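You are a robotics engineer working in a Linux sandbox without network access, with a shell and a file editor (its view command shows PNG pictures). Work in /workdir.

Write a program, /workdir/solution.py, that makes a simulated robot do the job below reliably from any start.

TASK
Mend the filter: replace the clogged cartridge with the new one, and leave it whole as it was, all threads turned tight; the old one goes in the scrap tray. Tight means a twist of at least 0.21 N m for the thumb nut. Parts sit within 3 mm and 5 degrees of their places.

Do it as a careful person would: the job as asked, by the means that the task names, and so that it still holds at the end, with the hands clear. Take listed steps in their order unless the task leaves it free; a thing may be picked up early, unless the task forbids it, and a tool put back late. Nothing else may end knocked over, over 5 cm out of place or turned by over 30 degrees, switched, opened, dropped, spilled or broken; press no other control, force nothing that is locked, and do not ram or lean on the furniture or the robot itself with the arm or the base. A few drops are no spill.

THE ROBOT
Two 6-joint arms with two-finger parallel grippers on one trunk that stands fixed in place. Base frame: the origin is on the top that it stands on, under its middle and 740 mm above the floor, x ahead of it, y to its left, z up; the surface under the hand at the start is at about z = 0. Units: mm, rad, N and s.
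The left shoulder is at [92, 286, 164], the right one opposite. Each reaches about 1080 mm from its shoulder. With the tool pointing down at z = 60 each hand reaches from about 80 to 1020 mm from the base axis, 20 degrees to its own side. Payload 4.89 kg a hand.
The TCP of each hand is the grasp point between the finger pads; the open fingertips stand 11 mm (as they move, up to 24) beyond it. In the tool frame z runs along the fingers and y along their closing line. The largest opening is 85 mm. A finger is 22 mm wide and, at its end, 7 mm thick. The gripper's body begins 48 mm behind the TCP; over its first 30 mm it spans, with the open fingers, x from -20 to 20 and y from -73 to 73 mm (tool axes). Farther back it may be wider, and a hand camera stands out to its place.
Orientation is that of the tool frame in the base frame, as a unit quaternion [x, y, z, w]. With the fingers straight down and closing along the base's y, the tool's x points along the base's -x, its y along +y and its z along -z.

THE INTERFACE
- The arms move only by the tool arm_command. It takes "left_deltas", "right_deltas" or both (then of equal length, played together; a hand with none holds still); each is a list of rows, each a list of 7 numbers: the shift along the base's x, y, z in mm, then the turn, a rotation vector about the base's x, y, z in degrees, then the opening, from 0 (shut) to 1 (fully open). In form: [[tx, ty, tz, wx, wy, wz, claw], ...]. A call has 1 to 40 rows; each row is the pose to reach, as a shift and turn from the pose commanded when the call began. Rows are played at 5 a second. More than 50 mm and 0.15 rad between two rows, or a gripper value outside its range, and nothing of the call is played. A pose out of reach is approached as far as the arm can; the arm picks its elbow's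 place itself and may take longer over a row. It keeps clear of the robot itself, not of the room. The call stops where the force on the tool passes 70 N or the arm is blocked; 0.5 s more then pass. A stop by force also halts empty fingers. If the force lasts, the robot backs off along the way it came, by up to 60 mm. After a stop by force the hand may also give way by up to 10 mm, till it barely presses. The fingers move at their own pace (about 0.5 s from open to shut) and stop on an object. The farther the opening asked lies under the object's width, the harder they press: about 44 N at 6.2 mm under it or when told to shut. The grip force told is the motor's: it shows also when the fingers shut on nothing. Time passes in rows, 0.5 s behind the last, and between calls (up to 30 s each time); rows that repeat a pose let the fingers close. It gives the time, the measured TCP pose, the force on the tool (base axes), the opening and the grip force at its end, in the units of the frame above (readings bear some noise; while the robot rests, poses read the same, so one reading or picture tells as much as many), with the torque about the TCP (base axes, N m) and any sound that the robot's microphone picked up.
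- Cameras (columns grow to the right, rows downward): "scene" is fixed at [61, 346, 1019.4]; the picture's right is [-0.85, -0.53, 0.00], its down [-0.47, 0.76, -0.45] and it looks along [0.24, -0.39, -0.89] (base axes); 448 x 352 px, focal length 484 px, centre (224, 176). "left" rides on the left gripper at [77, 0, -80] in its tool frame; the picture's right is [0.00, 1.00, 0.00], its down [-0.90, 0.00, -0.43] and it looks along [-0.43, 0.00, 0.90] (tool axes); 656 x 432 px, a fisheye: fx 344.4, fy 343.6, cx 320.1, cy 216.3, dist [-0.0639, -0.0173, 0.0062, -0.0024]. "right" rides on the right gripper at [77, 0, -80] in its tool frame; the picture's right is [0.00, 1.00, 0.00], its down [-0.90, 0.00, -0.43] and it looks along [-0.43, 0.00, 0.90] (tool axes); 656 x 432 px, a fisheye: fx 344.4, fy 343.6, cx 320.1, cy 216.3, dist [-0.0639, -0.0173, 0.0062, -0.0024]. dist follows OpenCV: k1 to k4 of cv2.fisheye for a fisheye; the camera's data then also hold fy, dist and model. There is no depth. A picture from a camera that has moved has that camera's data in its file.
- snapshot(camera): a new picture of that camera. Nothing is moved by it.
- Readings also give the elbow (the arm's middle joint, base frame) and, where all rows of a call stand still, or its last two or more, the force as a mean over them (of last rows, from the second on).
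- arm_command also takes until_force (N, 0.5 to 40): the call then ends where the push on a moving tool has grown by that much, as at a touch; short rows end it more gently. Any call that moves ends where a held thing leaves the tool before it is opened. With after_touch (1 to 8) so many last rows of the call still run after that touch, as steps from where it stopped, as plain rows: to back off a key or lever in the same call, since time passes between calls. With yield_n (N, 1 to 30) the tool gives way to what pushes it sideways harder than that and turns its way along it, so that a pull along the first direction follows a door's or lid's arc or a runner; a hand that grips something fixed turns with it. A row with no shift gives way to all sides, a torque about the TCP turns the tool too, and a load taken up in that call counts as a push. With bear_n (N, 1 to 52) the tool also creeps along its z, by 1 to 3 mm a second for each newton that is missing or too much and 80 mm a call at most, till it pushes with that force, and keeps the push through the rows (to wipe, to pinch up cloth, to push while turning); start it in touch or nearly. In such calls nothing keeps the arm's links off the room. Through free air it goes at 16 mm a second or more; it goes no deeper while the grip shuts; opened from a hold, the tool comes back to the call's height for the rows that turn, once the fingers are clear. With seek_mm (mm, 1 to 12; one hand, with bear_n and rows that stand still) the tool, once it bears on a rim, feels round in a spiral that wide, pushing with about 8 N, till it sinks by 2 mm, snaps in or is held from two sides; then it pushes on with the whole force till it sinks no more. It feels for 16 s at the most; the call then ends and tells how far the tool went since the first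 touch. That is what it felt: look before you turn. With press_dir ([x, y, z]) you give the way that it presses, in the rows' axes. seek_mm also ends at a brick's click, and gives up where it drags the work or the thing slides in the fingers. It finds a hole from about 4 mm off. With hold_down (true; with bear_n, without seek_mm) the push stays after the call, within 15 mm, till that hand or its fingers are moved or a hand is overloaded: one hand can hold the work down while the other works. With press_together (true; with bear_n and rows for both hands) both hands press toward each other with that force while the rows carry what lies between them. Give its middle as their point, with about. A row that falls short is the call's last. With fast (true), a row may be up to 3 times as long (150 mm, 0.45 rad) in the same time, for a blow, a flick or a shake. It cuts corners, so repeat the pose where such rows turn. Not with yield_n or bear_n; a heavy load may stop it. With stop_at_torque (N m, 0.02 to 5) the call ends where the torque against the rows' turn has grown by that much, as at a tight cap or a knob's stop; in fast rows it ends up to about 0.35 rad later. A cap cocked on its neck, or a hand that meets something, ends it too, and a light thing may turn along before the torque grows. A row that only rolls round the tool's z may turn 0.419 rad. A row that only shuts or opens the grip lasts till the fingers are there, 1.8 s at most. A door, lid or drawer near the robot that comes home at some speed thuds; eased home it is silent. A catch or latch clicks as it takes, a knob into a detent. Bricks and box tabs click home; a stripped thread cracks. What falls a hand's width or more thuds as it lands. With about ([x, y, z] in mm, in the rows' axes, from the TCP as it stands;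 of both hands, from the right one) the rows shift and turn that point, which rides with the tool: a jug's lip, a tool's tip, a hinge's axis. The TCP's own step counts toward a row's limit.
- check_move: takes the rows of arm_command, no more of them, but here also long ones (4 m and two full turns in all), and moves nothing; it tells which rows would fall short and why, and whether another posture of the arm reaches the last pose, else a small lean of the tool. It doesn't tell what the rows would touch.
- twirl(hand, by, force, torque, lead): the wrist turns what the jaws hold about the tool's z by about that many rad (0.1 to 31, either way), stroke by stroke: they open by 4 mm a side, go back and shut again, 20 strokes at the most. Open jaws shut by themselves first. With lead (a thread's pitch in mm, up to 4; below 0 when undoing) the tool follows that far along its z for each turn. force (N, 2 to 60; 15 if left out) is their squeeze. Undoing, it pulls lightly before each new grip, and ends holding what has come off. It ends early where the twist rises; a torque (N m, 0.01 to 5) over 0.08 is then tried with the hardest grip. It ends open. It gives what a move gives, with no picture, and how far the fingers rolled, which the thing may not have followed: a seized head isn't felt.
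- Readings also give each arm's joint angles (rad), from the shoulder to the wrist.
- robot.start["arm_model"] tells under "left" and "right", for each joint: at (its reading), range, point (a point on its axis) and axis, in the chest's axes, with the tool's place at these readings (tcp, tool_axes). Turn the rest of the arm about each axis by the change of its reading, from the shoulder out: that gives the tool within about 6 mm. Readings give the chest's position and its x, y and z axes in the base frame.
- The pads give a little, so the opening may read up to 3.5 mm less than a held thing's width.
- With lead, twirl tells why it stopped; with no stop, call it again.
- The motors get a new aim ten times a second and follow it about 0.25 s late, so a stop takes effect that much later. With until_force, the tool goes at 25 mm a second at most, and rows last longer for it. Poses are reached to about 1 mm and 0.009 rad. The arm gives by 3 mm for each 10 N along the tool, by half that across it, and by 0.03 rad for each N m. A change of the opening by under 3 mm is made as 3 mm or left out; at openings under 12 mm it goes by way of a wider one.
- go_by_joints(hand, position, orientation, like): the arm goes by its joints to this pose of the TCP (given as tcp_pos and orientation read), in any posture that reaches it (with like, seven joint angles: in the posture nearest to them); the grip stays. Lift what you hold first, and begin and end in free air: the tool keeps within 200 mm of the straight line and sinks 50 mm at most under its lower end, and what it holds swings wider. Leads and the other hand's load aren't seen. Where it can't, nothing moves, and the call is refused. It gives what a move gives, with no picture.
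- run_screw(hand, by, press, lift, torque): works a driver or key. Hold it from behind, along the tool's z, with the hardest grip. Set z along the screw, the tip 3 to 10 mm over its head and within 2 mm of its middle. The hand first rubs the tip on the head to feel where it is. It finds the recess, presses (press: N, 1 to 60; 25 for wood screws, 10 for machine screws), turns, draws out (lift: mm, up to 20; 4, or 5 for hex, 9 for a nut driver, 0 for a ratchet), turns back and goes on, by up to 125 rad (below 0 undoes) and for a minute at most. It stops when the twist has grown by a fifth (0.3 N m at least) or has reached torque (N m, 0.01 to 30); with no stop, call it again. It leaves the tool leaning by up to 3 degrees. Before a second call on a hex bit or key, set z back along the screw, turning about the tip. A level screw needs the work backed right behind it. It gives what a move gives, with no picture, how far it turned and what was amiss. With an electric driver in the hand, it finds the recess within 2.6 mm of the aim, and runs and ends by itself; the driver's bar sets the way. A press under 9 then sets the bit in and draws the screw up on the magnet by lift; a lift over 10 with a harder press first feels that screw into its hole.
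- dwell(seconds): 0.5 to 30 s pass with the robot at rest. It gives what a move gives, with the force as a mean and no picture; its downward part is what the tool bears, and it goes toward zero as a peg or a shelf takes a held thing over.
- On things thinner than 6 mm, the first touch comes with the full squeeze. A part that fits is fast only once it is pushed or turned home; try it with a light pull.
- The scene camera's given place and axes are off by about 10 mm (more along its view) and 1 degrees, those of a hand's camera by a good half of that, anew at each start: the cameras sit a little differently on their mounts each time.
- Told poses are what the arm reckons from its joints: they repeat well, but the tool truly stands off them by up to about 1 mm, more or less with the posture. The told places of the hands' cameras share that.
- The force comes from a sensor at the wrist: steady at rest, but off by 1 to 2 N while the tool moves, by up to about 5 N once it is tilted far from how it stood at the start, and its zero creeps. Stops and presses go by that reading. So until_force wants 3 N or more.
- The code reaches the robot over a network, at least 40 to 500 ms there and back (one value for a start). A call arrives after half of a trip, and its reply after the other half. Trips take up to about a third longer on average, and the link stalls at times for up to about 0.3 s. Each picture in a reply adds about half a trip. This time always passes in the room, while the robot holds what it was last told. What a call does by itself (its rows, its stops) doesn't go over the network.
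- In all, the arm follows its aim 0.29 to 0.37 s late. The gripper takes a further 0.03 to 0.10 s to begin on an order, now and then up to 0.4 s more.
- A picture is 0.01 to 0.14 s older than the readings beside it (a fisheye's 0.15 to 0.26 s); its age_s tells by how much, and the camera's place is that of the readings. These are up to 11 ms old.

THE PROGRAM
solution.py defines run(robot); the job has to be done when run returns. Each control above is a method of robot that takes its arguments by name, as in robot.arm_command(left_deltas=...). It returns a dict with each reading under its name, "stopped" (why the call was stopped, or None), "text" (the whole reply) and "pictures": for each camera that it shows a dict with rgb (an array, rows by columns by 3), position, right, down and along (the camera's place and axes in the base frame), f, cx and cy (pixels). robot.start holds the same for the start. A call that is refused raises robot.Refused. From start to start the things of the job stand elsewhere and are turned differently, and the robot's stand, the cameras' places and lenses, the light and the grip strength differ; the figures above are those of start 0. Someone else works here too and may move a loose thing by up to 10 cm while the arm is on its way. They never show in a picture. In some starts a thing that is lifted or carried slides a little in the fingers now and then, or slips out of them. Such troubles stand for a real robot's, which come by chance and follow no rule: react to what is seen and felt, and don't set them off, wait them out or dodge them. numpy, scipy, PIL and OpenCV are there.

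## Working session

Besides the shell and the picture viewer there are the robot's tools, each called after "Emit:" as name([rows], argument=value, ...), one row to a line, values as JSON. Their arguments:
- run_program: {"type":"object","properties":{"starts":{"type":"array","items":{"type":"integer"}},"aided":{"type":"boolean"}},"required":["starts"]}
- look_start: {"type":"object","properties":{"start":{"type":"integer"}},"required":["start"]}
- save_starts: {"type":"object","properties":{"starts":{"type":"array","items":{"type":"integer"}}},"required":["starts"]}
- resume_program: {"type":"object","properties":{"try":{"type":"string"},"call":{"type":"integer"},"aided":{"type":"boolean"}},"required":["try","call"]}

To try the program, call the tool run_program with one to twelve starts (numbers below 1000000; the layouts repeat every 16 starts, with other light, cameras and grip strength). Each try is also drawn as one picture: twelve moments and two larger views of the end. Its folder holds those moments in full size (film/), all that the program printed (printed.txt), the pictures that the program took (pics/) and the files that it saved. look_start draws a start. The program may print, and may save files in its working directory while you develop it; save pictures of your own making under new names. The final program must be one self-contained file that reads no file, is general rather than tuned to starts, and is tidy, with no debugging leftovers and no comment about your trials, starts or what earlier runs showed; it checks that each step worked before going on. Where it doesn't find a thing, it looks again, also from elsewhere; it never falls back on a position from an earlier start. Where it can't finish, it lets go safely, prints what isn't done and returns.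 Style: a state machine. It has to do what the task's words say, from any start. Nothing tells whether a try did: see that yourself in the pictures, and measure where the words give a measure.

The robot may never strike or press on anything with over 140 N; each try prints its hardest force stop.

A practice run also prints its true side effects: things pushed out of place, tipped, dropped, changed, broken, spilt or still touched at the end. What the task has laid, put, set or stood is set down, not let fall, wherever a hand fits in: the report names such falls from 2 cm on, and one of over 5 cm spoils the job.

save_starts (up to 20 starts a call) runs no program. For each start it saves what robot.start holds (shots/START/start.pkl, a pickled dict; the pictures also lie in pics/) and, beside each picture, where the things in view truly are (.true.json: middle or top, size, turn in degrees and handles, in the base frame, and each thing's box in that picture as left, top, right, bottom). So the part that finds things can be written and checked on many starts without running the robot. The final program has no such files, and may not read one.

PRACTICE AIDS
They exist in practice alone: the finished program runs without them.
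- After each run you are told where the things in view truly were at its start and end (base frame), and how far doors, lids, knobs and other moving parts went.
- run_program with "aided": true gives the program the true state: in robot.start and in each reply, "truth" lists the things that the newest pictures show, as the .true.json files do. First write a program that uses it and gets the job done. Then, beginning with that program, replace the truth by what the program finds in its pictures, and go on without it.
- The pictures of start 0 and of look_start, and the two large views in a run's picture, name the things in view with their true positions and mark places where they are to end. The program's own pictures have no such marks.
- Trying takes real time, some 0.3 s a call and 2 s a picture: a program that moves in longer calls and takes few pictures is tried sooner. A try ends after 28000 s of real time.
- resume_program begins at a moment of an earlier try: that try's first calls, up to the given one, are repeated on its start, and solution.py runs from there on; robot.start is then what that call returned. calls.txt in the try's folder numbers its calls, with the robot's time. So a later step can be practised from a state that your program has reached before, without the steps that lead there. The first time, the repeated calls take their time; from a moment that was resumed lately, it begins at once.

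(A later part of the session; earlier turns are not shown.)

```bash
cd /workdir && cat src/c_vision.py
```

```text
# ---------------------------------------------------------------------------- seeing

def sample(image, pixels):
    flat = pixels.reshape(-1, 2).astype(np.float32)
    table = np.resize(flat, (len(flat) // 4096 + 1, 4096, 2) if len(flat) > 4096 else (1, max(len(flat), 1), 2))
    values = cv2.remap(image, table, None, cv2.INTER_LINEAR, borderMode=cv2.BORDER_CONSTANT)
    return values.reshape(-1, *image.shape[2:])[:len(flat)].reshape(*pixels.shape[:-1], *image.shape[2:])


def told_axes(picture):
    return Rotation.from_matrix(np.column_stack([picture[k] for k in ("right", "down", "along")])).as_matrix()


class Camera:
    """What is learnt about the hand camera: the error of its mount and the wood's tint in its light."""

    def __init__(self, picture, tcp, axes):
        self.to_tcp = (tcp - picture["position"]) @ told_axes(picture)
        self.to_tool = told_axes(picture).T @ axes
        self.mount = np.zeros(6)
        self.woods = []


class View:
    """One fisheye picture, with the hand's pose when it was taken."""

    def __init__(self, camera, picture, tcp, opening):
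        self.camera, self.picture, self.told = camera, picture, told_axes(picture)
        self.tcp, self.axes = tcp, self.told @ camera.to_tool
        rgb = picture["rgb"].astype(np.float32) / 255
        self.lab = cv2.GaussianBlur(cv2.cvtColor(rgb, cv2.COLOR_RGB2Lab), (0, 0), 0.8)
        self.open = np.zeros(rgb.shape[:2], np.float32)
        cv2.circle(self.open, (int(picture["cx"]), int(picture["cy"])), 322, 1.0, -1)
        self.open[:3] = self.open[-3:] = 0
        half, tip = opening / 2, fingertip(opening)
        finger = [(half, tip + 1), (half + 10, tip + 1), (half + 16, tip - 42), (half, tip - 42)]
        linkage = [(half - 2, tip - 40), (half + 24, tip - 36), (73, -66), (60, -90), (5, -90)]
        for side in (-1, 1):
            for outline, depth in ((finger, 12), (linkage, 20)):
                corners = [(x, side * y, z) for y, z in outline for x in (-depth, depth)]
                self.paint(self.open, self.tcp + np.array(corners) @ self.axes.T, 0.0)

        light = np.log(cv2.GaussianBlur(rgb, (0, 0), 1.2) + 0.02)
        tint = light[..., [0, 2]] - light[..., [1]]
        self.lit = light.mean(-1) > -2.4
        warm = (self.open > 0) & self.lit & (tint[..., 0] > tint[..., 1] + 0.25)
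        if warm.any():
            camera.woods.append(np.median(tint[warm], axis=0))
        self.tint = tint - np.median(camera.woods or [np.zeros(2)], axis=0).astype(np.float32)

    def eye(self, mount=None):
        mount = self.camera.mount if mount is None else mount
        return self.tcp + self.told @ (mount[:3] - self.camera.to_tcp)

    def project(self, points, mount=None):
        mount, lens = self.camera.mount if mount is None else mount, self.picture
        q = (points - self.eye(mount)) @ (self.told @ spin(*mount[3:]))
        r = np.maximum(np.hypot(q[..., 0], q[..., 1]), 1e-6)
        angle = np.minimum(np.arctan2(r, q[..., 2]), 1.4)
        scale = angle * np.polyval([*lens["dist"][::-1], 1.0], angle ** 2) / r
        return np.stack([lens["cx"] + lens["f"] * q[..., 0] * scale,
                         lens["cy"] + lens["fy"] * q[..., 1] * scale], -1)

    def paint(self, image, points, value, rim=0):
        """Fill the outline of a convex set of points."""
        hull = cv2.convexHull(np.round(self.project(points)).astype(np.int32))
        cv2.fillConvexPoly(image, hull, value)
        if rim:
            cv2.polylines(image, [hull], True, value, 2 * rim)

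    def likeness(self, tint, spread):
        stray = (((self.tint - np.float32(tint)) / np.float32(spread)) ** 2).sum(-1)
        return np.exp(-0.5 * stray) * self.lit * self.open

    def shows(self, point):
        return sample(self.open, self.project(point[None]))[0] > 0.99

    def wood(self):
        return cv2.medianBlur((self.likeness((0, 0), (0.05, 0.09)) > 0.25).astype(np.uint8), 7)

    def bare(self, points):
        """The share of the points in sight that show bare wood."""
        pixels = self.project(points)
        shown = sample(self.open, pixels) > 0.99
        return (sample(self.wood(), pixels)[shown].sum() + 1) / (shown.sum() + 1)

    def tinted(self, kind, spots):
        """How well the spots (last but one axis) show the kind's tint, from 0 to 1."""
        pixels = self.project(spots)
        shown = np.maximum(sample(self.open, pixels).sum(-1), 0.6 * spots.shape[-2])
        return sample(self.likeness(kind.tint, kind.spread), pixels).sum(-1) / shown

    def stands_out(self, kind, place, axes):
        """Whether the kind's tint ends at the thing's outline."""
        halo = np.zeros_like(self.open)
        points = place + kind.shape.cloud @ axes.T
        self.paint(halo, points, 1.0, rim=12)
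        self.paint(halo, points, 0.0, rim=4)
        return (halo * self.likeness(kind.tint, kind.spread)).sum() < 0.45 * (halo * self.open).sum()

    def outlined(self, points, directions):
        """How well the picture's edges run along the given ones (last but one axis), up to 1."""
        gx, gy = (cv2.Sobel(self.lab, cv2.CV_32F, *order, scale=0.125) for order in ((1, 0), (0, 1)))
        xx, yy, xy = (cv2.GaussianBlur((a * b).sum(-1), (0, 0), 1.5) for a, b in ((gx, gx), (gy, gy), (gx, gy)))
        grain = np.dstack([yy - xx, -2 * xy]) * (self.open / (xx + yy + 2.0))[..., None]
        pixels = self.project(points)
        tx, ty = np.moveaxis(unit(self.project(points + directions) - pixels), -1, 0)
        return (sample(grain, pixels) * np.stack([tx * tx - ty * ty, 2 * tx * ty], -1)).sum(-1).mean(-1)

    def match(self, points, directions, reach):
        """The best edge within reach pixels of each point: its place, normal and weight, and if it could show."""
        pixels = self.project(points)
        along = unit(self.project(points + 0.5 * directions) - pixels)
        normal = along[:, ::-1] * [1, -1]
        steps = np.arange(-reach - 1.5, reach + 1.6, 0.5)
        across = pixels[:, None] + steps[:, None] * normal[:, None]
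        profile = sum(sample(self.lab, across + k * along[:, None]) for k in (-1.5, 0, 1.5)) / 3
        slope = np.linalg.norm(profile[:, 2:] - profile[:, :-2], axis=2)
        slope *= sample(self.open, across[:, 1:-1]) > 0.99
        before, middle, after, steps = slope[:, :-2], slope[:, 1:-1], slope[:, 2:], steps[2:-2]
        peak = (middle > before) & (middle >= after) & (before > 0) & (after > 0)
        merit = peak * middle / (middle + 4) * np.exp(-0.5 * (steps / reach) ** 2)
        best = np.arange(len(merit)), merit.argmax(1)
        a, b, c = before[best], middle[best], after[best]
        offset = steps[best[1]] + 0.25 * np.clip((a - c) / np.minimum(a - 2 * b + c, -1e-6), -1, 1)
        shown = sample(self.open, pixels) > 0.99
        return pixels + offset[:, None] * normal, normal, shown * peak[best] * b * b / (b * b + 6), shown


@dataclass
class Sighting:
    kind: Kind
    place: np.ndarray
    axes: np.ndarray
    quality: float          # the share of the outline that is met by an edge
    tinted: float
    mount: np.ndarray

    @property
    def sure(self):
        return self.quality > 0.36 and self.tinted > 0.5


def fit(views, kind, place, axes, slack, mount_slack=(0,) * 6, reaches=(8, 6, 4, 3, 2, 2)):
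    """Fit a thing's edges to the pictures.

    slack: how far it may shift along and turn about its own axes; mount_slack: the same for the camera.
    """
    sigma = np.array([*slack, *mount_slack], float)
    free = np.flatnonzero(sigma)
    prior = 4 / sigma[free] ** 2
    change = np.zeros(12)

    def pose(c):
        return place + axes @ c[:3], axes @ spin(*c[3:6]), views[0].camera.mount + c[6:]

    def misses(c):
        p, r, mount = pose(c)
        return np.concatenate([((view.project(p + points @ r.T, mount) - pixels) * normal).sum(1)
                               for view, points, pixels, normal, *_ in matches])

    camera, told = views[0].camera, views[0].camera.mount
    for reach in reaches:
        p, r, camera.mount = pose(change)
        matches = []
        for view in views:
            points, directions = kind.shape.edges((view.eye() - p) @ r)
            matches.append((view, points, *view.match(p + points @ r.T, directions @ r.T, reach), directions))
        camera.mount = told
        weight, shown, directions = (np.concatenate([m[k] for m in matches]) for k in (4, 5, 6))
        miss = misses(change)
        slopes = np.column_stack([(misses(change + 0.05 * np.eye(12)[k]) - miss) / 0.05 for k in free])
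        step = np.zeros(len(free))
        for _ in range(4):
            trust = weight / (1 + (3 * (miss + slopes @ step) / reach) ** 2) ** 2
            step = -np.linalg.solve(slopes.T @ (trust[:, None] * slopes) + np.diag(prior),
                                    slopes.T @ (trust * miss) + prior * change[free])
        change[free] += step
    p, r, mount = pose(change)
    ways = np.column_stack([directions[:, 0] ** 2, 1 - directions[:, 0] ** 2])
    met = (weight * np.exp(-0.5 * misses(change) ** 2)) @ ways / np.maximum(shown @ ways, 0.4 * ways.sum(0))
    quality = float(np.sqrt(met.prod()))
    return Sighting(kind, p, r, quality, max(view.tinted(kind, p + kind.spots @ r.T) for view in views), mount)


def measure(view, kind, place, turn):
    """A thing's pose from close by; level and at the given height, unless the picture says otherwise."""
    roll = 0 if kind.round else 3
    flat = fit([view], kind, place, spin(z=turn), (6, 6, 0, 0, 0, roll))
    free = fit([view], kind, flat.place, flat.axes, (3, 3, 4, 0 if kind.tip else 3, 3, roll), reaches=(4, 3, 2, 2))
    seen = flat if abs(free.place[2] - place[2]) < 2 and lean(free.axes) < 4 else free
    return seen if seen.sure else None


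def guesses(view, kind, centre, radius, count=4):
    """The likeliest level poses of a thing within radius of centre and at its height, best first."""
    step = 2.0 if kind.round else 3.0
    places = centre + lattice((-radius, radius), (-radius, radius), (0, 0), step=step)
    core = kind.spots if kind.round else circle(5, kind.spots[:, 2].max(), 4)
    places = places[view.tinted(kind, places[:, None] + core[::1 + len(core) // 6]) > 0.3]
    points, directions = kind.shape.edges(1e4 * UP, step=4.0)
    top = points[:, 2] > (0 if kind.tip else kind.spots[0, 2] - 8)
    points, directions = (edge[top][::1 + top.sum() // 90] for edge in (points, directions))
    turns = np.array([spin(z=a) for a in np.linspace(0, kind.period, 1 if kind.round else 45, endpoint=False)])
    spots = np.einsum("tij,sj->tsi", turns, kind.spots)
    tinted = np.array([view.tinted(kind, places[:, None] + s) for s in spots])
    t, k = np.unravel_index(np.argsort(-tinted, axis=None)[:12000], tinted.shape)
    score = tinted[t, k] * view.outlined(places[k, None] + np.einsum("nij,sj->nsi", turns[t], points),
                                         np.einsum("nij,sj->nsi", turns[t], directions))
    found = []
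    while len(found) < count and score.size and score.max() > 0.05:
        best = score.argmax()
        found.append((places[k[best]], turns[t[best]]))
        score[apart(places[k], places[k[best]]) < 15] = 0
    return found


def sightings(view, kind, centre, radius):
    """Sure sightings of a thing within radius of centre, best first."""
    slack = (10, 10, 0, 0, 0, 0 if kind.round else 5)
    seen = [fit([view], kind, *guess, slack, reaches=(5, 3, 2, 2)) for guess in guesses(view, kind, centre, radius)]
    return sorted((s for s in seen if s.sure and view.stands_out(kind, s.place, s.axes)), key=lambda s: -s.quality)


def spot_filter(view, centre, radius):
    """Where the whole filter seems to stand in one picture; its height takes up the mount's error."""
    seen = [fit([view], FILTER, *guess, (15, 15, 15, 1, 1, 5), reaches=(12, 10, 8, 6, 4, 3, 2))
            for guess in guesses(view, FILTER, centre, radius, count=2)]
    return max((s for s in seen if s.sure and s.quality > 0.5), key=lambda s: s.quality, default=None)


def gauge_filter(far, near, rough):
    """The filter's pose and the camera's mount, from pictures taken from all four sides."""
    seen = [spot_filter(view, rough.place * [1, 1, 0], 45) for view in near]
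    if not all(seen):
        return None
    yokes = np.array([s.place + s.axes @ (185 * UP) for s in seen])
    centre = yokes.mean(0) * [1, 1, 0]
    errors = [(yoke - centre - 185 * UP) @ view.told for yoke, view in zip(yokes, near)]
    near[0].camera.mount = near[0].camera.mount - np.append(np.mean(errors, axis=0), [0, 0, 0])
    whole = fit(far + near, FILTER, centre, spin(z=wrap(heading(seen[0].axes), 180)), (3, 3, 0, 0, 0, 3),
                (4, 4, 4, 1, 1, 1), reaches=(8, 6, 4, 3, 3, 2, 2))
    return whole if whole.quality > 0.55 else None
```

```bash
cd /workdir && cat src/d_table.py src/e_hand.py
```

```text
# ---------------------------------------------------------------------------- room on the table

class Table:
    """A map of how high things stand. What hasn't been seen to be empty counts as tall."""
    CELL = 4.0
    TALL = 270.0
    X, Y = np.arange(-40, 760, CELL), np.arange(-480, 640, CELL)

    def __init__(self):
        self.cells = np.stack(np.meshgrid(self.X, self.Y, [0.0], indexing="ij"), -1)[:, :, 0]
        self.ground = np.full(self.cells.shape[:2], self.TALL, np.float32)

    def index(self, points):
        i = np.round((points[..., :2] - self.cells[0, 0, :2]) / self.CELL).astype(int)
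        return tuple(np.moveaxis(np.clip(i, 0, np.subtract(self.ground.shape, 1)), -1, 0))

    def carve(self, view):
        """The space in front of bare wood is empty."""
        wood = cv2.erode(view.wood(), np.ones((3, 3), np.uint8)).astype(np.float32)
        for z in np.arange(0, self.TALL, 15):
            high = self.ground > z
            empty = sample(wood, view.project(self.cells[high] + z * UP)) > 0.99
            self.ground[high] = np.where(empty, z, self.ground[high])

    def grown(self, heights, margin):
        size = 2 * int(round(margin / self.CELL)) + 1
        return cv2.dilate(heights, cv2.getStructuringElement(cv2.MORPH_ELLIPSE, (size, size)))

    def distance_to(self, cells):
        return self.CELL * cv2.distanceTransform((~cells).astype(np.uint8), cv2.DIST_L2, 5)

    def stamp(self, points):
        heights = np.zeros_like(self.ground)
        np.maximum.at(heights, self.index(points), points[:, 2])
        return cv2.morphologyEx(heights, cv2.MORPH_CLOSE, np.ones((3, 3), np.uint8))

    def explain(self, points):
        """Take a known thing and its blind spots out of the ground map."""
        self.ground[self.grown(self.stamp(points), 20) > 0] = 0

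    def block(self, points):
        """Keep off a spot where something unknown may stand."""
        self.ground = np.maximum(self.ground, self.stamp(points + 30 * UP))

    def fence(self, centre, radius):
        self.ground[apart(self.cells, centre) < radius] = self.TALL

    def heights(self, points):
        return np.maximum(self.ground, self.stamp(points))


# ---------------------------------------------------------------------------- moving

class Trouble(Exception):
    """Something didn't go as it should."""


@dataclass(frozen=True)
class Pose:
    """The TCP's place, the hand's turn about the vertical and about its closing line, and its opening."""
    place: np.ndarray
    yaw: float = 0.0
    pitch: float = 0.0
    gap: float = 85.0

    @property
    def axes(self):
        return spin(z=self.yaw) @ spin(y=-self.pitch) @ np.diag([-1.0, 1.0, -1.0])

    def but(self, **changes):
        return replace(self, **changes)

    def raised(self, by):
        return self.but(place=self.place + by * UP)

    def at(self, z):
        return self.raised(z - self.place[2])

    def way_to(self, end, step, turn):
        shift, yaw, pitch = end.place - self.place, end.yaw - self.yaw, end.pitch - self.pitch
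        count = int(np.ceil(max(1, np.linalg.norm(shift) / step, np.hypot(yaw, pitch) / turn)))
        return [Pose(self.place + s * shift, self.yaw + s * yaw, self.pitch + s * pitch, end.gap)
                for s in np.arange(1, count + 1) / count]


class Hand:
    """One arm, moved by absolute poses."""
    ROLL = 165.0            # how far the wrist may roll each way
    QUICK_ROLL = 22.0       # a row that only rolls

    def __init__(self, robot, side):
        self.robot, self.side, self.reply = robot, side, robot.start
        model = robot.start["arm_model"][side]
        self.base = np.add(robot.start["chest position"], model["point"][0])
        self.aside = np.subtract(model["tcp"], model["point"][0]) @ model["axis"][1]
        self.aim = Pose(self.tcp)
        self.adrift = np.zeros(3, bool)
        self.adopt()

    def read(self, name):
        return np.array(self.reply[f"{self.side}_{name}"], float)

    @property
    def tcp(self):
        return self.read("tcp_pos")

    @property
    def axes(self):
        return Rotation.from_quat(self.read("orientation")).as_matrix()

    def swing(self, place):
        """The arm's heading with the hand at a place: there the wrist is in the middle of its roll."""
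        x, y, _ = place - self.base
        return np.degrees(np.arctan2(y, x) - np.arcsin(np.clip(self.aside / np.hypot(x, y), -1, 1)))

    def unwound(self, pose):
        middle = self.swing(pose.place)
        return pose.but(yaw=middle + wrap(pose.yaw - middle))

    def adopt(self):
        """Take the measured pose for the commanded one, as the robot does after a stop."""
        self.aim_axes = self.axes
        yaw = heading(self.axes)
        ahead, _, up = spin(z=-yaw) @ self.axes[:, 2]
        self.aim = self.unwound(Pose(self.tcp, yaw, np.degrees(np.arctan2(ahead, -up)), self.aim.gap))

    def way(self, poses, step, turn):
        return [pose for a, b in zip([self.aim, *poses], poses) for pose in a.way_to(b, step, turn)]

    def rows(self, way):
        turns = Rotation.from_matrix([pose.axes @ self.aim_axes.T for pose in way]).as_rotvec(degrees=True)
        for before, turn in zip(turns, turns[1:]):      # go on past half a turn, not back
            if np.linalg.norm(turn - before) > 180:
                turn -= 360 * unit(turn)
        rows = [[*(pose.place - self.aim.place), *turn, pose.gap / 85] for pose, turn in zip(way, turns)]
        return {f"{self.side}_deltas": np.array(rows).tolist()}

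    def reaches(self, *poses):
        return "fall short" not in self.robot.check_move(**self.rows(self.way(poses, 100, 30)))["text"]

    def move(self, *poses, step=40.0, turn=7.5, rest=0, **guard):
        """Pass through the poses; true if the guard (a force or a torque) ended the move."""
        way = self.way(poses, step, turn) + [poses[-1]] * rest
        for first in range(0, len(way), 40):
            part = way[first:first + 40]
            self.reply = self.robot.arm_command(**self.rows(part), **guard)
            self.aim, self.aim_axes = part[-1], part[-1].axes
            stop = self.reply["stopped"] or ("out of reach" if "out of reach" in self.reply["text"] else "")
            if "until_force" in guard and "asked" in stop:
                self.aim, self.adrift[2] = self.aim.at(self.tcp[2]), True
                return True
            if stop:
                self.adopt()
                if "asked" in stop:
                    return True
                self.adrift[:] = True
                raise Trouble(stop)
        return False

    def feel_down(self, z):
        """Come straight down, slowly; true at a touch."""
        return self.move(self.aim.at(z), step=8, rest=1, until_force=7)

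    def rise(self, z):
        """Go straight up, gently at first, and make good in free air what a stop has left unknown."""
        gentle = self.aim.way_to(self.aim.at(min(z, self.aim.place[2] + 30)), 10, 1)
        self.move(*gentle, self.aim.at(z), step=25, rest=1)
        self.aim = self.aim.but(place=np.where(self.adrift, self.tcp, self.aim.place))
        self.adrift[:] = False

    def set_gap(self, gap):
        self.move(self.aim.but(gap=gap), rest=2)

    def seek(self):
        """Feel round for the hole that a held thing has just missed."""
        self.reply = self.robot.arm_command(**self.rows([self.aim] * 3), bear_n=8, seek_mm=4)
        self.adopt()
        self.adrift[:] = True

    def grips(self, kind):
        return self.aim.gap == 0 and abs(self.read("opening") - kind.width) < 4

    def twists(self, poses):
        """The torque about the vertical, read as each of the poses is reached."""
        for pose in poses:
            self.move(pose)
            yield self.read("moment")[2]
```

```bash
cd /workdir && cat src/f_plan.py
```

```text
# ---------------------------------------------------------------------------- planning

@dataclass(frozen=True)
class Hold:
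    """How a thing sits in the fingers."""
    angle: float            # the hand's yaw less the thing's turn
    pitch: float            # the hand's pitch when the thing rests
    offset: np.ndarray      # the thing's foot in the tool's frame

    @classmethod
    def plain(cls, kind, angle, lean=0.0):
        """The usual hold, or one that leans from it. A fallen thing is taken so that a quarter turn can right it."""
        pitch = lean + (0 if not kind.tip else 30 if angle else -60)
        pads = (kind.grip - kind.pads) * UP
        if kind.tip:        # the fingers' corners have to clear the table before and after that turn
            pads = np.maximum(pads, [18 + kind.shape.cloud[:, 0].min(), 0, 18]).clip(0)
        else:
            pads[2] += np.abs(spin(y=pitch)[2]) @ [11, 0, 12] - 12
        return cls(angle, pitch, kind.pads * UP - pads @ Pose(UP, angle, pitch).axes)

    @property
    def axes(self):
        """The tool's axes in the thing's frame."""
        return Pose(UP, self.angle, self.pitch).axes

    def pose(self, place, turn, gap):
        pose = Pose(place, turn + self.angle, self.pitch, gap)
        return pose.but(place=place - pose.axes @ self.offset)


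@dataclass(eq=False)
class Thing:
    name: str
    upright: Kind
    seat: np.ndarray = None         # its place in the filter
    place: np.ndarray = None        # where it was last seen or put
    turn: float = 45.0
    tip: float = 0.0
    hold: Hold = None
    barred: tuple = ()              # the hand's poses that have failed where it is now
    in_the_way: bool = False

    @property
    def kind(self):
        return tipped(self.upright, self.tip)

    def cloud(self):
        return self.place + self.kind.shape.cloud @ spin(z=self.turn).T

    def footprint(self, place, turn):
        return place + (self.kind.shape.cloud * [1, 1, 0]) @ spin(z=turn).T

    def cloud_in_hand(self):
        return self.hold.offset + self.kind.shape.cloud @ self.hold.axes

    def grasp_pose(self):
        return self.hold.pose(self.place, self.turn, self.kind.gap)

    def allows(self, pose):
        return all(abs(wrap(pose.yaw - bad.yaw)) + 3 * abs(pose.pitch - bad.pitch) > 50 for bad in self.barred)

    def move_to(self, place, turn):
        if self.place is not None and np.linalg.norm(place - self.place) > 10:
            self.barred, self.in_the_way = (), False
        self.place, self.turn = place, turn

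    def note(self, seen):
        self.tip, period = seen.kind.tip, seen.kind.period
        self.move_to(seen.place, self.turn + (period and wrap(heading(seen.axes) - self.turn, period)))

    def righted(self):
        """The held thing once the hand has turned it up to its next rest, or as far towards that as it can."""
        rest = max(tip for tip in (0, *self.upright.rests) if tip < self.tip)
        after, hold = replace(self, tip=max(rest, self.tip - 95)), self.hold
        turned = replace(hold, pitch=hold.pitch + (self.tip - after.tip) * (-1 if hold.angle else 1))
        shift = self.kind.shape.origin @ hold.axes - after.kind.shape.origin @ turned.axes
        return replace(after, hold=replace(turned, offset=hold.offset + shift))


@cache
def underside(gap):
    """The fingers, their knuckles, the gripper's body and its camera, seen from below in the tool's frame."""
    half, tip = gap / 2, fingertip(gap)
    plates = [((-11, 11), (half, half + 12), tip), ((-18, 18), (half, half + 28), tip - 36),
              ((-20, 20), (0, 73), -48), ((40, 105), (0, 28), -65)]
    side = np.vstack([lattice(x, y, (z, z), step=6) for x, y, z in plates])
    return np.vstack([side, side * [1, -1, 1], *(circle(43, z, 40) for z in range(-78, -200, -20))])


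class Planner:
    """Chooses poses that keep the hand clear of the given obstacles and of all else on the table."""

    def __init__(self, hand, table, obstacles):
        self.hand, self.table = hand, table
        self.heights = table.heights(obstacles)
        last_resort = np.minimum(self.heights, STUD_TOP + 6) * (self.heights > 34)     # low things can be felt for
        self.layers = [table.grown(last_resort, 4), *(table.grown(self.heights, margin) for margin in (4, 8, 16))]

    def body(self, pose):
        """The underside of the hand, of the wrist's three housings and of the forearm's end."""
        knuckle = pose.place - 242 * pose.axes[:, 2]
        ahead, side, _ = spin(z=self.hand.swing(knuckle)).T
        middle = knuckle + 100 * unit(np.cross(side, pose.axes[:, 2]))
        forearm = [middle + 127 * side + along * (UP - ahead) for along in (0, 50, 100, 150)]
        arm = np.vstack([at + circle(50, -52, 24) for at in (knuckle, middle, *forearm)])
        arm = arm[(arm[:, 0] > 170) | (arm[:, 2] < STUD_TOP)]       # the robot keeps clear of itself
        return np.vstack([pose.place + underside(pose.gap) @ pose.axes.T, arm])

    def room(self, pose):
        """How many of the margins the pose keeps."""
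        points = self.body(pose)
        index = self.table.index(points)
        return sum((layer[index] < points[:, 2]).all() for layer in self.layers)

    def cruise(self, start, end, load=()):
        """The TCP's height that takes the hand and its load over everything between two poses."""
        need = 0.0
        for pose in [start, *start.way_to(end, 16, 10)]:
            pose = pose.at(0)
            points = np.vstack([*(self.body(pose.but(gap=gap)) for gap in (0, 85)),
                                *(pose.place + cloud @ pose.axes.T for cloud in load)])
            under = np.maximum(self.layers[-1][self.table.index(points)], STUD_TOP)
            need = max(need, (under + 15 - points[:, 2]).max())
        return need

    def in_reach(self, pose, kind):
        above = STUD_TOP + 15 + kind.grip
        return self.hand.reaches(self.hand.aim.at(max(above, self.hand.aim.place[2])), pose.at(above), pose)

    def best(self, thing, place, options):
        """Of (drawback, hold, turn) options at a place, the hold and turn that serve best and are in reach."""
        rated = []
        for drawback, hold, turn in options:
            pose = self.hand.unwound(hold.pose(place, turn, thing.kind.gap))
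            room = self.room(pose)
            if room and abs(pose.yaw - self.hand.swing(pose.place)) < 150:
                rated.append(((room == 1, drawback, -room), pose, hold, turn))
        rated.sort(key=lambda entry: entry[0])
        return next(((hold, turn) for _, pose, hold, turn in rated[:30] if self.in_reach(pose, thing.kind)), None)

    @staticmethod
    def turns(kind, turn):
        """The turns that are as good as the given one, the nearest first."""
        step = 15 if kind.round else 360 if kind.tip else kind.period
        return [turn + wrap(more) for more in sorted(range(0, 360, step), key=lambda more: abs(wrap(more)))]

    def grasp(self, thing):
        """A hold for the thing where it rests, and the thing's turn to go with it."""
        kind = thing.kind
        angles = (180, 0) if kind.tip else (0,) if kind.round else (-90,)
        holds = [(abs(lean), Hold.plain(kind, angle, lean)) for angle in angles
                 for lean in (0, -10, 10, -20, 20, -35, 35, *((-50, 60) if kind.tip else ()))]
        return self.best(thing, thing.place, [
            (lean, hold, turn) for turn in self.turns(kind, thing.turn) for lean, hold in holds
            if -72 < hold.pitch < 45 and thing.allows(hold.pose(thing.place, turn, 0))])

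    def landing(self, thing, place, turn):
        """The place and turn at which the held thing can be put down there."""
        option = self.best(thing, place, [(0, thing.hold, turn) for turn in self.turns(thing.kind, turn)])
        return option and (place, option[1])

    def parking(self, thing, near):
        """A roomy place and turn on the table, well within reach, with little to fall on along the way from near."""
        table, kind = self.table, thing.kind
        holds = thing.hold, Hold.plain(kind, thing.hold.angle)
        free, open_air = (table.distance_to(self.heights > z) for z in (0, STUD_TOP))
        spots = table.cells[free > 30][::5]
        spots = spots[abs(apart(spots, self.hand.base) - 540) < 190]
        way = near + (spots - near)[:, None] * np.linspace(0, 1, 40)[:, None]
        cost = apart(spots, near) * (0.08 + 0.2 * (free[table.index(way)] < 25).mean(1))
        cost -= 0.25 * np.minimum(open_air[table.index(spots)], 160)
        foot = cv2.convexHull(kind.shape.cloud[:, :2].astype(np.float32))[:, 0]
        foot = np.pad(np.vstack([foot, *((foot + np.roll(foot, 1, 0)) / 2,)]), ((0, 0), (0, 1)))
        turns = np.arange(-180, 180, 15.0)
        clear = np.array([free[table.index(spots[:, None] + foot @ spin(z=turn).T)].min(1) for turn in turns])
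        roll = abs(wrap(turns + thing.hold.angle - self.hand.swing(near)))[:, None]
        merit = np.where((clear > 12) & (roll < 100), 1.5 * np.minimum(clear, 60) - cost - 0.02 * roll, -np.inf)
        for t, k in zip(*np.unravel_index(np.argsort(-merit, axis=None)[:20000], merit.shape)):
            if np.isinf(merit[t, k]):
                continue
            poses = [self.hand.unwound(hold.pose(spots[k], turns[t], kind.gap)) for hold in holds]
            if all(self.room(pose) == len(self.layers) for pose in poses):
                if self.in_reach(poses[0], kind):
                    return spots[k], turns[t]
                merit[np.ix_(abs(wrap(turns - turns[t])) < 50, apart(spots, spots[k]) < 60)] = -np.inf
        return None
```

```bash
cd /workdir && cat src/g_job.py
```

```text
# ---------------------------------------------------------------------------- the job

class Goal(Enum):
    TABLE = "set aside"
    TRAY = "put in the scrap tray"
    SEAT = "fitted"
    TIGHT = "turned tight"


class State(Enum):
    SURVEY = auto()
    GAUGE = auto()
    TAKE_STOCK = auto()
    LOCATE = auto()
    SEARCH = auto()
    MAKE_ROOM = auto()
    GRIP = auto()
    UNSCREW = auto()
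    CARRY = auto()
    PUT_DOWN = auto()
    SCREW = auto()
    TIGHTEN = auto()
    NEXT_STEP = auto()
    INSPECT = auto()
    RECOVER = auto()
    GIVE_UP = auto()
    DONE = auto()


LOOKOUTS = [np.array([x, y, 380.0]) for x, y in ((380, 300), (270, 160), (230, -40), (370, -130))]
STOWED = Pose(np.array([420.0, -480.0, 420.0]))
HOVER = 70.0                # the height over a grasp from which a thing is measured
THREAD = 6.5                # a nut's travel on its stud
STROKE_LEAD = 2 * Hand.ROLL / 360       # the thread's pitch is 1 mm
NUT_LOOSE = 37.0            # the opening that clears a nut between strokes
TIGHT = 0.35                # N m; 0.21 is asked, the rest covers the sensor's noise
MOST_TROUBLES, MOST_STATES = 4, 45      # in one step


class Job:
    """The state machine. Each state is the method of its name, and returns the next state."""

    def __init__(self, robot):
        self.refused = robot.Refused
        self.hand, self.idle_hand = Hand(robot, "left"), Hand(robot, "right")
        self.snapshot = lambda: robot.snapshot(camera="left")["pictures"]["left"]
        self.camera = Camera(robot.start["pictures"]["left"], self.hand.tcp, self.hand.axes)
        self.table = Table()
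        self.filter, self.frame, self.views = None, np.zeros((0, 3)), []

        nuts = [Thing(f"{name} thumb nut", NUT, np.array([0, side * STUD_Y, 185]))
                for name, side in (("left", 1), ("right", -1))]
        shell = [Thing("yoke", YOKE, 173 * UP), Thing("bell", BELL, 24 * UP),
                 Thing("screen", SCREEN, 24 * UP), Thing("end cap", CAP, 104 * UP)]
        self.old, self.new = Thing("clogged cartridge", CLOGGED, 24 * UP), Thing("new cartridge", NEW, 24 * UP)
        self.tray = Thing("scrap tray", TRAY)
        self.parts = [*nuts, *shell, self.old]
        self.things = [*self.parts, self.new, self.tray]
        self.steps = [(thing, Goal.TABLE) for thing in nuts + shell]
        self.steps += [(self.old, Goal.TRAY), (self.new, Goal.SEAT)]
        self.steps += [(thing, Goal.SEAT) for thing in reversed(nuts + shell)]
        self.steps += [(nuts[k], Goal.TIGHT) for k in (1, 0, 1)] + [(self.old, Goal.TRAY)]

        self.started = False        # all things have been found
        self.holding = False        # the step's thing hangs in the fingers
        self.regrip = False         # it has to be set aside and taken anew
        self.landing = None         # place and turn of the descent to come
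        self.lookouts = None        # what is left of the current search
        self.troubles, self.states = [], 0

    def run(self):
        state = State.SURVEY
        while state is not State.DONE:
            self.states += 1
            try:
                state = getattr(self, state.name.lower())()
            except (Trouble, self.refused) as trouble:
                self.troubles.append(str(trouble))
                state = State.RECOVER
            if state is not State.DONE and (len(self.troubles) > MOST_TROUBLES or self.states > MOST_STATES):
                state = State.GIVE_UP

    # ---- helpers

    @property
    def thing(self):
        return self.steps[0][0]

    @property
    def goal(self):
        return self.steps[0][1]

    def others(self, thing):
        return [other for other in self.things if other is not thing and other.place is not None]

    def planner(self):
        return Planner(self.hand, self.table, np.vstack([self.frame, *(t.cloud() for t in self.others(self.thing))]))

    def load(self):
        return [self.thing.cloud_in_hand()[::7]] if self.holding else []

    def lift_clear(self, towards=None):
        """Rise to the height at which the hand can cross to a pose, and tell that height."""
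        aim = self.hand.aim
        height = self.planner().cruise(aim, towards or aim, self.load())
        if aim.place[2] < height - 1:
            self.hand.rise(height)
        return height

    def cross(self, pose):
        """Go over everything to above a pose."""
        height = max(self.lift_clear(pose), pose.place[2])
        self.hand.move(pose.at(height).but(gap=0 if self.holding else pose.gap), rest=1)
        self.check_grip()

    def go(self, pose):
        """Bring the empty hand to a pose, from above."""
        hand = self.hand
        if apart(pose.place, hand.aim.place) > 6 or abs(pose.yaw - hand.aim.yaw) + abs(pose.pitch - hand.aim.pitch) > 5:
            self.cross(pose)
        elif pose.place[2] > hand.aim.place[2] + 1:
            hand.rise(pose.place[2])
        level = pose.at(hand.aim.place[2])
        if apart(level.place, hand.aim.place) + abs(level.yaw - hand.aim.yaw) + abs(level.gap - hand.aim.gap) > 0.1:
            hand.move(level, rest=1)
        if pose.place[2] < hand.aim.place[2] - 1 and hand.feel_down(pose.place[2]):
            self.thing.bar_hold()
            raise Trouble(f"the hand met something on its way to the {self.thing.name}")

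    def check_grip(self):
        if self.holding and not self.hand.grips(self.thing.kind):
            raise Trouble(f"the {self.thing.name} has left the fingers")

    def look(self):
        return View(self.camera, self.snapshot(), self.hand.tcp, float(self.hand.read("opening")))

    def look_from(self, pose):
        self.cross(pose)
        return self.past_load(self.look())

    def past_load(self, view):
        for cloud in self.load():
            view.paint(view.open, view.tcp + cloud @ view.axes.T, 0.0, rim=6)
        return view

    def spot(self, thing, views):
        """Note where the pictures agree on showing a thing, on the table or in the filter."""
        seen = [s for view in views for s in sightings(view, thing.kind, view.tcp * [1, 1, 0], 330)]
        if self.started and thing is not self.tray:
            seen += [s for view in views for s in sightings(view, thing.kind, thing.seat, 70 if thing.kind is NUT else 30)]
            taken = [other.place for other in self.others(thing) if other.place[2] < 10 or other.kind is NUT]
            seen = [s for s in seen if self.in_tray(s.place, 0) or all(np.linalg.norm(s.place - p) > 24 for p in taken)]

        def votes(one):
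            credit = 1.0 if self.table.ground[self.table.index(one.place)] < 170 else 0.3
            return credit * sum(s.quality * s.tinted for s in (one, *seen) if apart(s.place, one.place) < 12)

        if seen:
            thing.note(max(seen, key=votes))
        return bool(seen)

    def hunt(self, thing):
        """Look for a thing from one place after another: round the hand first, then over the whole table."""
        hand = self.hand
        if self.lookouts is None:
            here = hand.aim.at(320).place
            poses = [(here, turn) for turn in (0, 120, -120)] + [(p, turn) for turn in (0, -100) for p in LOOKOUTS]
            self.lookouts = (Pose(place, hand.swing(place) + turn) for place, turn in poses)
        self.lift_clear()
        if not any(self.spot(thing, [self.look_from(pose)]) for pose in self.lookouts if hand.reaches(pose)):
            raise Trouble(f"the {thing.name} is nowhere to be seen")

    def on_stud(self, thing):
        return thing.kind is NUT and apart(thing.place, thing.seat) < 3 and thing.place[2] > thing.seat[2] - 4

    def in_tray(self, place, rim):
        x, y, z = (place - self.tray.place) @ spin(z=self.tray.turn)
        return abs(x) < 63 - rim and abs(y) < 53 - rim and z < 8

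    def arrived(self, view, seen):
        """Whether the step's thing is seen to stand where the step wants it."""
        thing, place = self.thing, seen.place
        if lean(seen.axes) > 5 or thing.in_the_way:
            return False
        if self.goal is Goal.TABLE:
            return place[2] < 3 and not self.in_tray(place, 0)
        if self.goal is Goal.TRAY:
            view.paint(view.open, thing.cloud(), 0.0, rim=3)
            return self.in_tray(place, 24) and view.bare(place + circle(34, 0, 40)) < 0.5
        square = thing.kind.round or abs(wrap(thing.turn - heading(self.filter.axes), 180)) < 4
        return square and apart(place, thing.seat) < 3 and abs(place[2] - thing.seat[2]) < 3

    def gauge_hold(self, view):
        """Measure how the held thing has slid or tipped in the fingers; false if it can't be made out."""
        thing, hold, axes = self.thing, self.thing.hold, self.hand.aim.axes
        level = spin(z=self.hand.aim.yaw)
        own = level if thing.kind.round else level @ spin(z=90)
        slack = np.array([3, 0.5, 5, 0, 2, 0] if thing.kind.round else [0.5, 3, 5, 2, 0, 0.5])
        foot, reaches = view.tcp + axes @ hold.offset, (14, 10, 8, 6, 4, 3, 2, 2)
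        seen = fit([view], thing.kind, foot, own, slack, reaches=reaches)
        ahead, _, up = seen.axes[:, 2] @ level
        tip = np.degrees(np.arctan2(ahead, up))
        if abs(tip) < 3.5:
            seen, tip = fit([view], thing.kind, foot, own, slack * [1, 1, 1, 0, 0, 0], reaches=reaches), 0.0
        if seen.quality < 0.28:
            return False
        slid = (seen.place - foot) @ axes
        slid[abs(slid) < (2.5, np.inf, 1.2)] = 0        # no more than the measure's own error
        thing.hold = Hold(hold.angle, self.hand.aim.pitch + tip, hold.offset + slid)
        return True

    def foot(self):
        return self.hand.tcp + self.hand.aim.axes @ self.thing.hold.offset

    def let_go(self):
        self.hand.set_gap(self.thing.kind.gap)
        self.holding = self.regrip = False

    def wind_back(self, z, yaw):
        """Let go of the nut on its stud, and roll the wrist to where the next stroke begins."""
        hand = self.hand
        loose = Pose(self.thing.seat, hand.aim.yaw, gap=NUT_LOOSE).at(z)
        hand.move(hand.aim.but(gap=NUT_LOOSE), loose, loose.but(yaw=yaw), turn=hand.QUICK_ROLL, rest=2)

    def pinch(self):
        self.hand.set_gap(0)
        if not self.hand.grips(self.thing.kind):
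            raise Trouble(f"the {self.thing.name} isn't between the fingers")

    # ---- states

    def survey(self):
        """Stow the other arm, look over the table and find the filter."""
        self.idle_hand.move(STOWED)
        yaw = (0, -50, 50)[len(self.troubles) % 3]
        self.views = [self.look_from(Pose(place, yaw)) for place in LOOKOUTS]
        seen = [spot_filter(view, view.tcp * [1, 1, 0], 330) for view in self.views]
        self.filter = max(filter(None, seen), key=lambda s: s.quality, default=None)
        if not self.filter:
            raise Trouble("the filter is nowhere to be seen")
        return State.GAUGE

    def gauge(self):
        """Look at the filter from four sides: that gives its pose and the error of the camera's mount."""
        hand, near = self.hand, []
        over = Pose(self.filter.place).at(270)
        self.cross(over)
        hand.move(over)
        for turn in (-135, -45, 45, 135):
            hand.move(over.but(yaw=hand.swing(over.place) + turn), turn=hand.QUICK_ROLL, rest=1)
            near.append(self.look())
        whole = gauge_filter([view for view in self.views if view.shows(self.filter.place + 185 * UP)], near, self.filter)
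        if not whole:
            self.camera.mount = np.zeros(6)
            raise Trouble("the filter can't be made out from close by")
        self.filter, self.camera.mount = whole, whole.mount
        self.frame = whole.place + FRAME.cloud @ whole.axes.T
        for thing in (*self.parts, self.new):
            thing.seat = whole.place + whole.axes @ thing.seat
        for thing in self.parts:
            thing.place, thing.turn = thing.seat, heading(whole.axes)
        self.views += near
        for view in self.views:
            self.table.carve(view)
        self.table.explain(self.frame)
        return State.TAKE_STOCK

    def take_stock(self):
        """Find the new cartridge and the tray before anything is taken apart."""
        for thing in (self.new, self.tray):
            self.lookouts = None
            if not self.spot(thing, self.views):
                self.hunt(thing)
            self.table.explain(thing.cloud())
        self.table.fence(self.idle_hand.base, 235)
        self.started, self.lookouts, self.troubles = True, None, []
        return State.LOCATE

    def locate(self):
        """Measure the step's thing from just above, and choose what to do with it."""
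        thing = self.thing
        hold = self.planner().grasp(thing)
        if not hold:
            return State.MAKE_ROOM
        thing.hold, before = hold, (thing.place, thing.turn)
        self.go(self.hand.unwound(hold.pose(thing.place, thing.turn, thing.kind.gap)).raised(HOVER))
        view = self.look()
        seen = measure(view, thing.kind, thing.place, thing.turn)
        if not seen:
            thing.bar_hold()
            return State.SEARCH
        thing.note(seen)
        if apart(thing.place, before[0]) > 6 or abs(thing.turn - before[1]) > 5:
            return State.LOCATE
        self.lookouts = None
        if self.goal in (Goal.SEAT, Goal.TIGHT) and self.on_stud(thing):
            down = thing.place[2] < thing.seat[2] + 2.5
            return State.TIGHTEN if down and self.goal is Goal.TIGHT else State.SCREW
        return State.NEXT_STEP if self.arrived(view, seen) else State.GRIP

    def search(self):
        self.hunt(self.thing)
        return State.LOCATE

    def make_room(self):
        """No hold is to be had: first set aside what stands next to the thing, else look at it afresh."""
        thing = self.thing
        loose = [other for other in self.others(thing) if other.place[2] < 10 and other is not self.tray
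                 and not other.in_the_way and apart(other.cloud(), thing.place).min() < 80]
        thing.barred = ()
        if not loose:
            return State.SEARCH
        nearest = min(loose, key=lambda other: apart(other.cloud(), thing.place).min())
        nearest.in_the_way = True
        self.steps.insert(0, (nearest, Goal.TABLE))
        return State.LOCATE

    def grip(self):
        """Come down round the thing, see that it is still there, and shut the fingers."""
        thing, hand = self.thing, self.hand
        if self.on_stud(thing):
            thing.place = thing.seat * [1, 1, 0] + thing.place[2] * UP
        self.go(hand.unwound(thing.hold.pose(thing.place, thing.turn, thing.kind.gap)))
        seen = fit([self.look()], thing.kind, thing.place, spin(z=thing.turn), (4, 4, 0, 0, 0, 0))
        if seen.quality < 0.28 or apart(seen.place, thing.place) > 3.5:
            return State.LOCATE
        if self.on_stud(thing):
            return State.UNSCREW
        self.pinch()
        self.holding = True
        return State.CARRY

    def unscrew(self):
        """Turn the nut up its stud, stroke by stroke, till a light pull finds it free."""
        nut, hand = self.thing, self.hand
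        middle, z = hand.swing(nut.seat), hand.aim.place[2]
        for _ in range(10):
            self.wind_back(z, middle - hand.ROLL)
            unloaded = hand.read("contact_force")[2]
            self.pinch()
            z = min(z + STROKE_LEAD, nut.seat[2] + THREAD + NUT.grip + 0.5)
            turned = hand.aim.at(z + 0.5).but(yaw=middle + hand.ROLL)
            hand.move(turned, turned.at(z + 2.5), turn=hand.QUICK_ROLL, rest=2)
            if hand.read("contact_force")[2] - unloaded > -2.7:
                self.holding = True
                self.check_grip()
                return State.CARRY
        raise Trouble(f"the {nut.name} doesn't come off")

    def carry(self):
        """Take the held thing to above its goal, and see that both are as expected."""
        thing, goal, planner, landing = self.thing, self.goal, self.planner(), None
        self.lift_clear()
        self.check_grip()
        if goal is Goal.TRAY and not self.regrip:
            landing = planner.landing(thing, self.tray.place + 4 * UP, thing.turn)
        elif goal is not Goal.TABLE and not self.regrip:
            start = thing.seat + (THREAD * UP if thing.kind is NUT else 0)
            landing = planner.landing(thing, start, heading(self.filter.axes))
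        if not landing:
            goal, landing = Goal.TABLE, planner.parking(thing, thing.seat)
        if not landing:
            raise Trouble(f"there is no room to put the {thing.name}")
        self.landing = place, turn = landing
        self.cross(self.hand.unwound(thing.hold.pose(place, turn, 0)))
        view = self.look()
        if not self.gauge_hold(view) and goal is not Goal.TABLE:
            self.regrip = True
            return State.CARRY
        self.past_load(view)
        if goal is Goal.TABLE:
            if view.bare(thing.footprint(place, turn)) < 0.8:
                self.table.block(thing.footprint(place, turn))
                return State.CARRY
        elif goal is Goal.TRAY:
            seen = fit([view], TRAY, self.tray.place, spin(z=self.tray.turn), (6, 6, 0, 0, 0, 3))
            if seen.quality < 0.2 or seen.tinted < 0.4:
                self.hunt(self.tray)
                return State.CARRY
            self.tray.note(seen)
            self.landing = self.tray.place + 4 * UP, turn
        return State.PUT_DOWN

    def put_down(self):
        """Lower the thing till it touches, and let go only if it has come all the way down."""
        thing, hand, (place, turn) = self.thing, self.hand, self.landing
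        pose = hand.unwound(thing.hold.pose(place, turn, 0))
        hand.move(pose.at(hand.aim.place[2]))
        fitting = place[2] > 10
        for last_try in (False, True):
            if not hand.feel_down(pose.place[2] - 8):
                self.check_grip()
                if fitting or not hand.feel_down(fingertip(0)):
                    break
            self.check_grip()
            gauged = self.gauge_hold(self.look())
            if self.foot()[2] < place[2] + 3 or not (gauged or fitting):
                thing.move_to(place, turn)
                self.let_go()
                return State.LOCATE
            if last_try or not fitting:
                break
            hand.seek()
        if fitting:
            self.regrip = True
        else:
            self.table.block(thing.footprint(place, turn))
        return State.CARRY

    def screw(self):
        """Run the nut down its stud till the twist rises."""
        nut, hand = self.thing, self.hand
        middle, lowest = hand.swing(nut.seat), nut.seat[2] + NUT.grip
        z = max(nut.place[2] + NUT.grip, lowest)
        self.go(Pose(nut.seat, hand.aim.yaw, gap=NUT.gap).at(z))
        for _ in range(12):
            self.wind_back(z, middle + hand.ROLL)
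            self.pinch()
            z = max(z - STROKE_LEAD, lowest)
            if hand.move(hand.aim.at(max(z - 1, lowest)).but(yaw=middle - hand.ROLL), turn=10, stop_at_torque=0.12):
                break
        else:
            raise Trouble(f"the {nut.name} doesn't catch its thread")
        if z > lowest + 2.5:
            return State.UNSCREW
        self.let_go()
        nut.place = nut.seat
        return State.LOCATE if self.goal is Goal.TIGHT else State.NEXT_STEP

    def tighten(self):
        """Turn the nut on in small steps till the wrist reads the twist."""
        nut, hand = self.thing, self.hand
        z = nut.seat[2] + NUT.grip
        self.go(Pose(nut.seat, hand.aim.yaw, gap=NUT.gap).at(z))
        self.wind_back(z, hand.swing(nut.seat) + 90)
        unloaded = np.mean(list(hand.twists([hand.aim] * 4)))
        self.pinch()
        latest = deque([0.0] * 3, maxlen=3)
        for twist in hand.twists(hand.aim.way_to(hand.aim.but(yaw=hand.aim.yaw - 150), 1, 3)):
            latest.append(twist - unloaded)
            if np.mean(latest) > TIGHT:
                break
        self.let_go()
        return State.NEXT_STEP if np.mean(latest) > TIGHT else State.SCREW

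    def next_step(self):
        self.lift_clear()
        if len(self.steps) == 1:
            return State.INSPECT
        self.steps.pop(0)
        self.troubles, self.states = [], 0
        return State.LOCATE

    def inspect(self):
        """See the filter whole, and leave the hand well above it."""
        over = Pose(self.filter.place).at(300)
        whole = fit([self.look_from(over)], FILTER, self.filter.place, self.filter.axes, (3, 3, 0, 0, 0, 3))
        self.hand.rise(400)
        good = whole.sure and apart(whole.place, self.filter.place) < 3
        print("The filter is mended." if good else "All steps are done, but the filter doesn't look whole.")
        return State.DONE

    def recover(self):
        """After a trouble: carry on with what is still held, else let go, draw back and look again."""
        self.lookouts = None
        if self.holding and self.hand.grips(self.thing.kind):
            return State.CARRY
        lost = self.holding
        self.let_go()
        self.lift_clear()
        if not self.started:
            return State.TAKE_STOCK if len(self.frame) else State.SURVEY
        return State.SEARCH if lost else State.LOCATE

    def give_up(self):
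        """Set down what is held, draw back, and tell what is left."""
        for wind_up in (self.set_down, self.let_go, self.lift_clear):
            try:
                wind_up()
            except (Trouble, self.refused) as trouble:
                print(f"While drawing back: {trouble}.")
        print(f"Stopped: {self.troubles[-1] if self.troubles else f'no headway with the {self.thing.name}'}.")
        for left in dict.fromkeys(f"Not done: the {thing.name} isn't {goal.value}." for thing, goal in self.steps):
            print(left)
        return State.DONE

    def set_down(self):
        if self.holding:
            self.lift_clear()
            landing = self.planner().parking(self.thing, self.thing.seat)
            if landing:
                self.cross(self.hand.unwound(self.thing.hold.pose(*landing, 0)))
            self.hand.feel_down(fingertip(0))


def run(robot):
    Job(robot).run()
```

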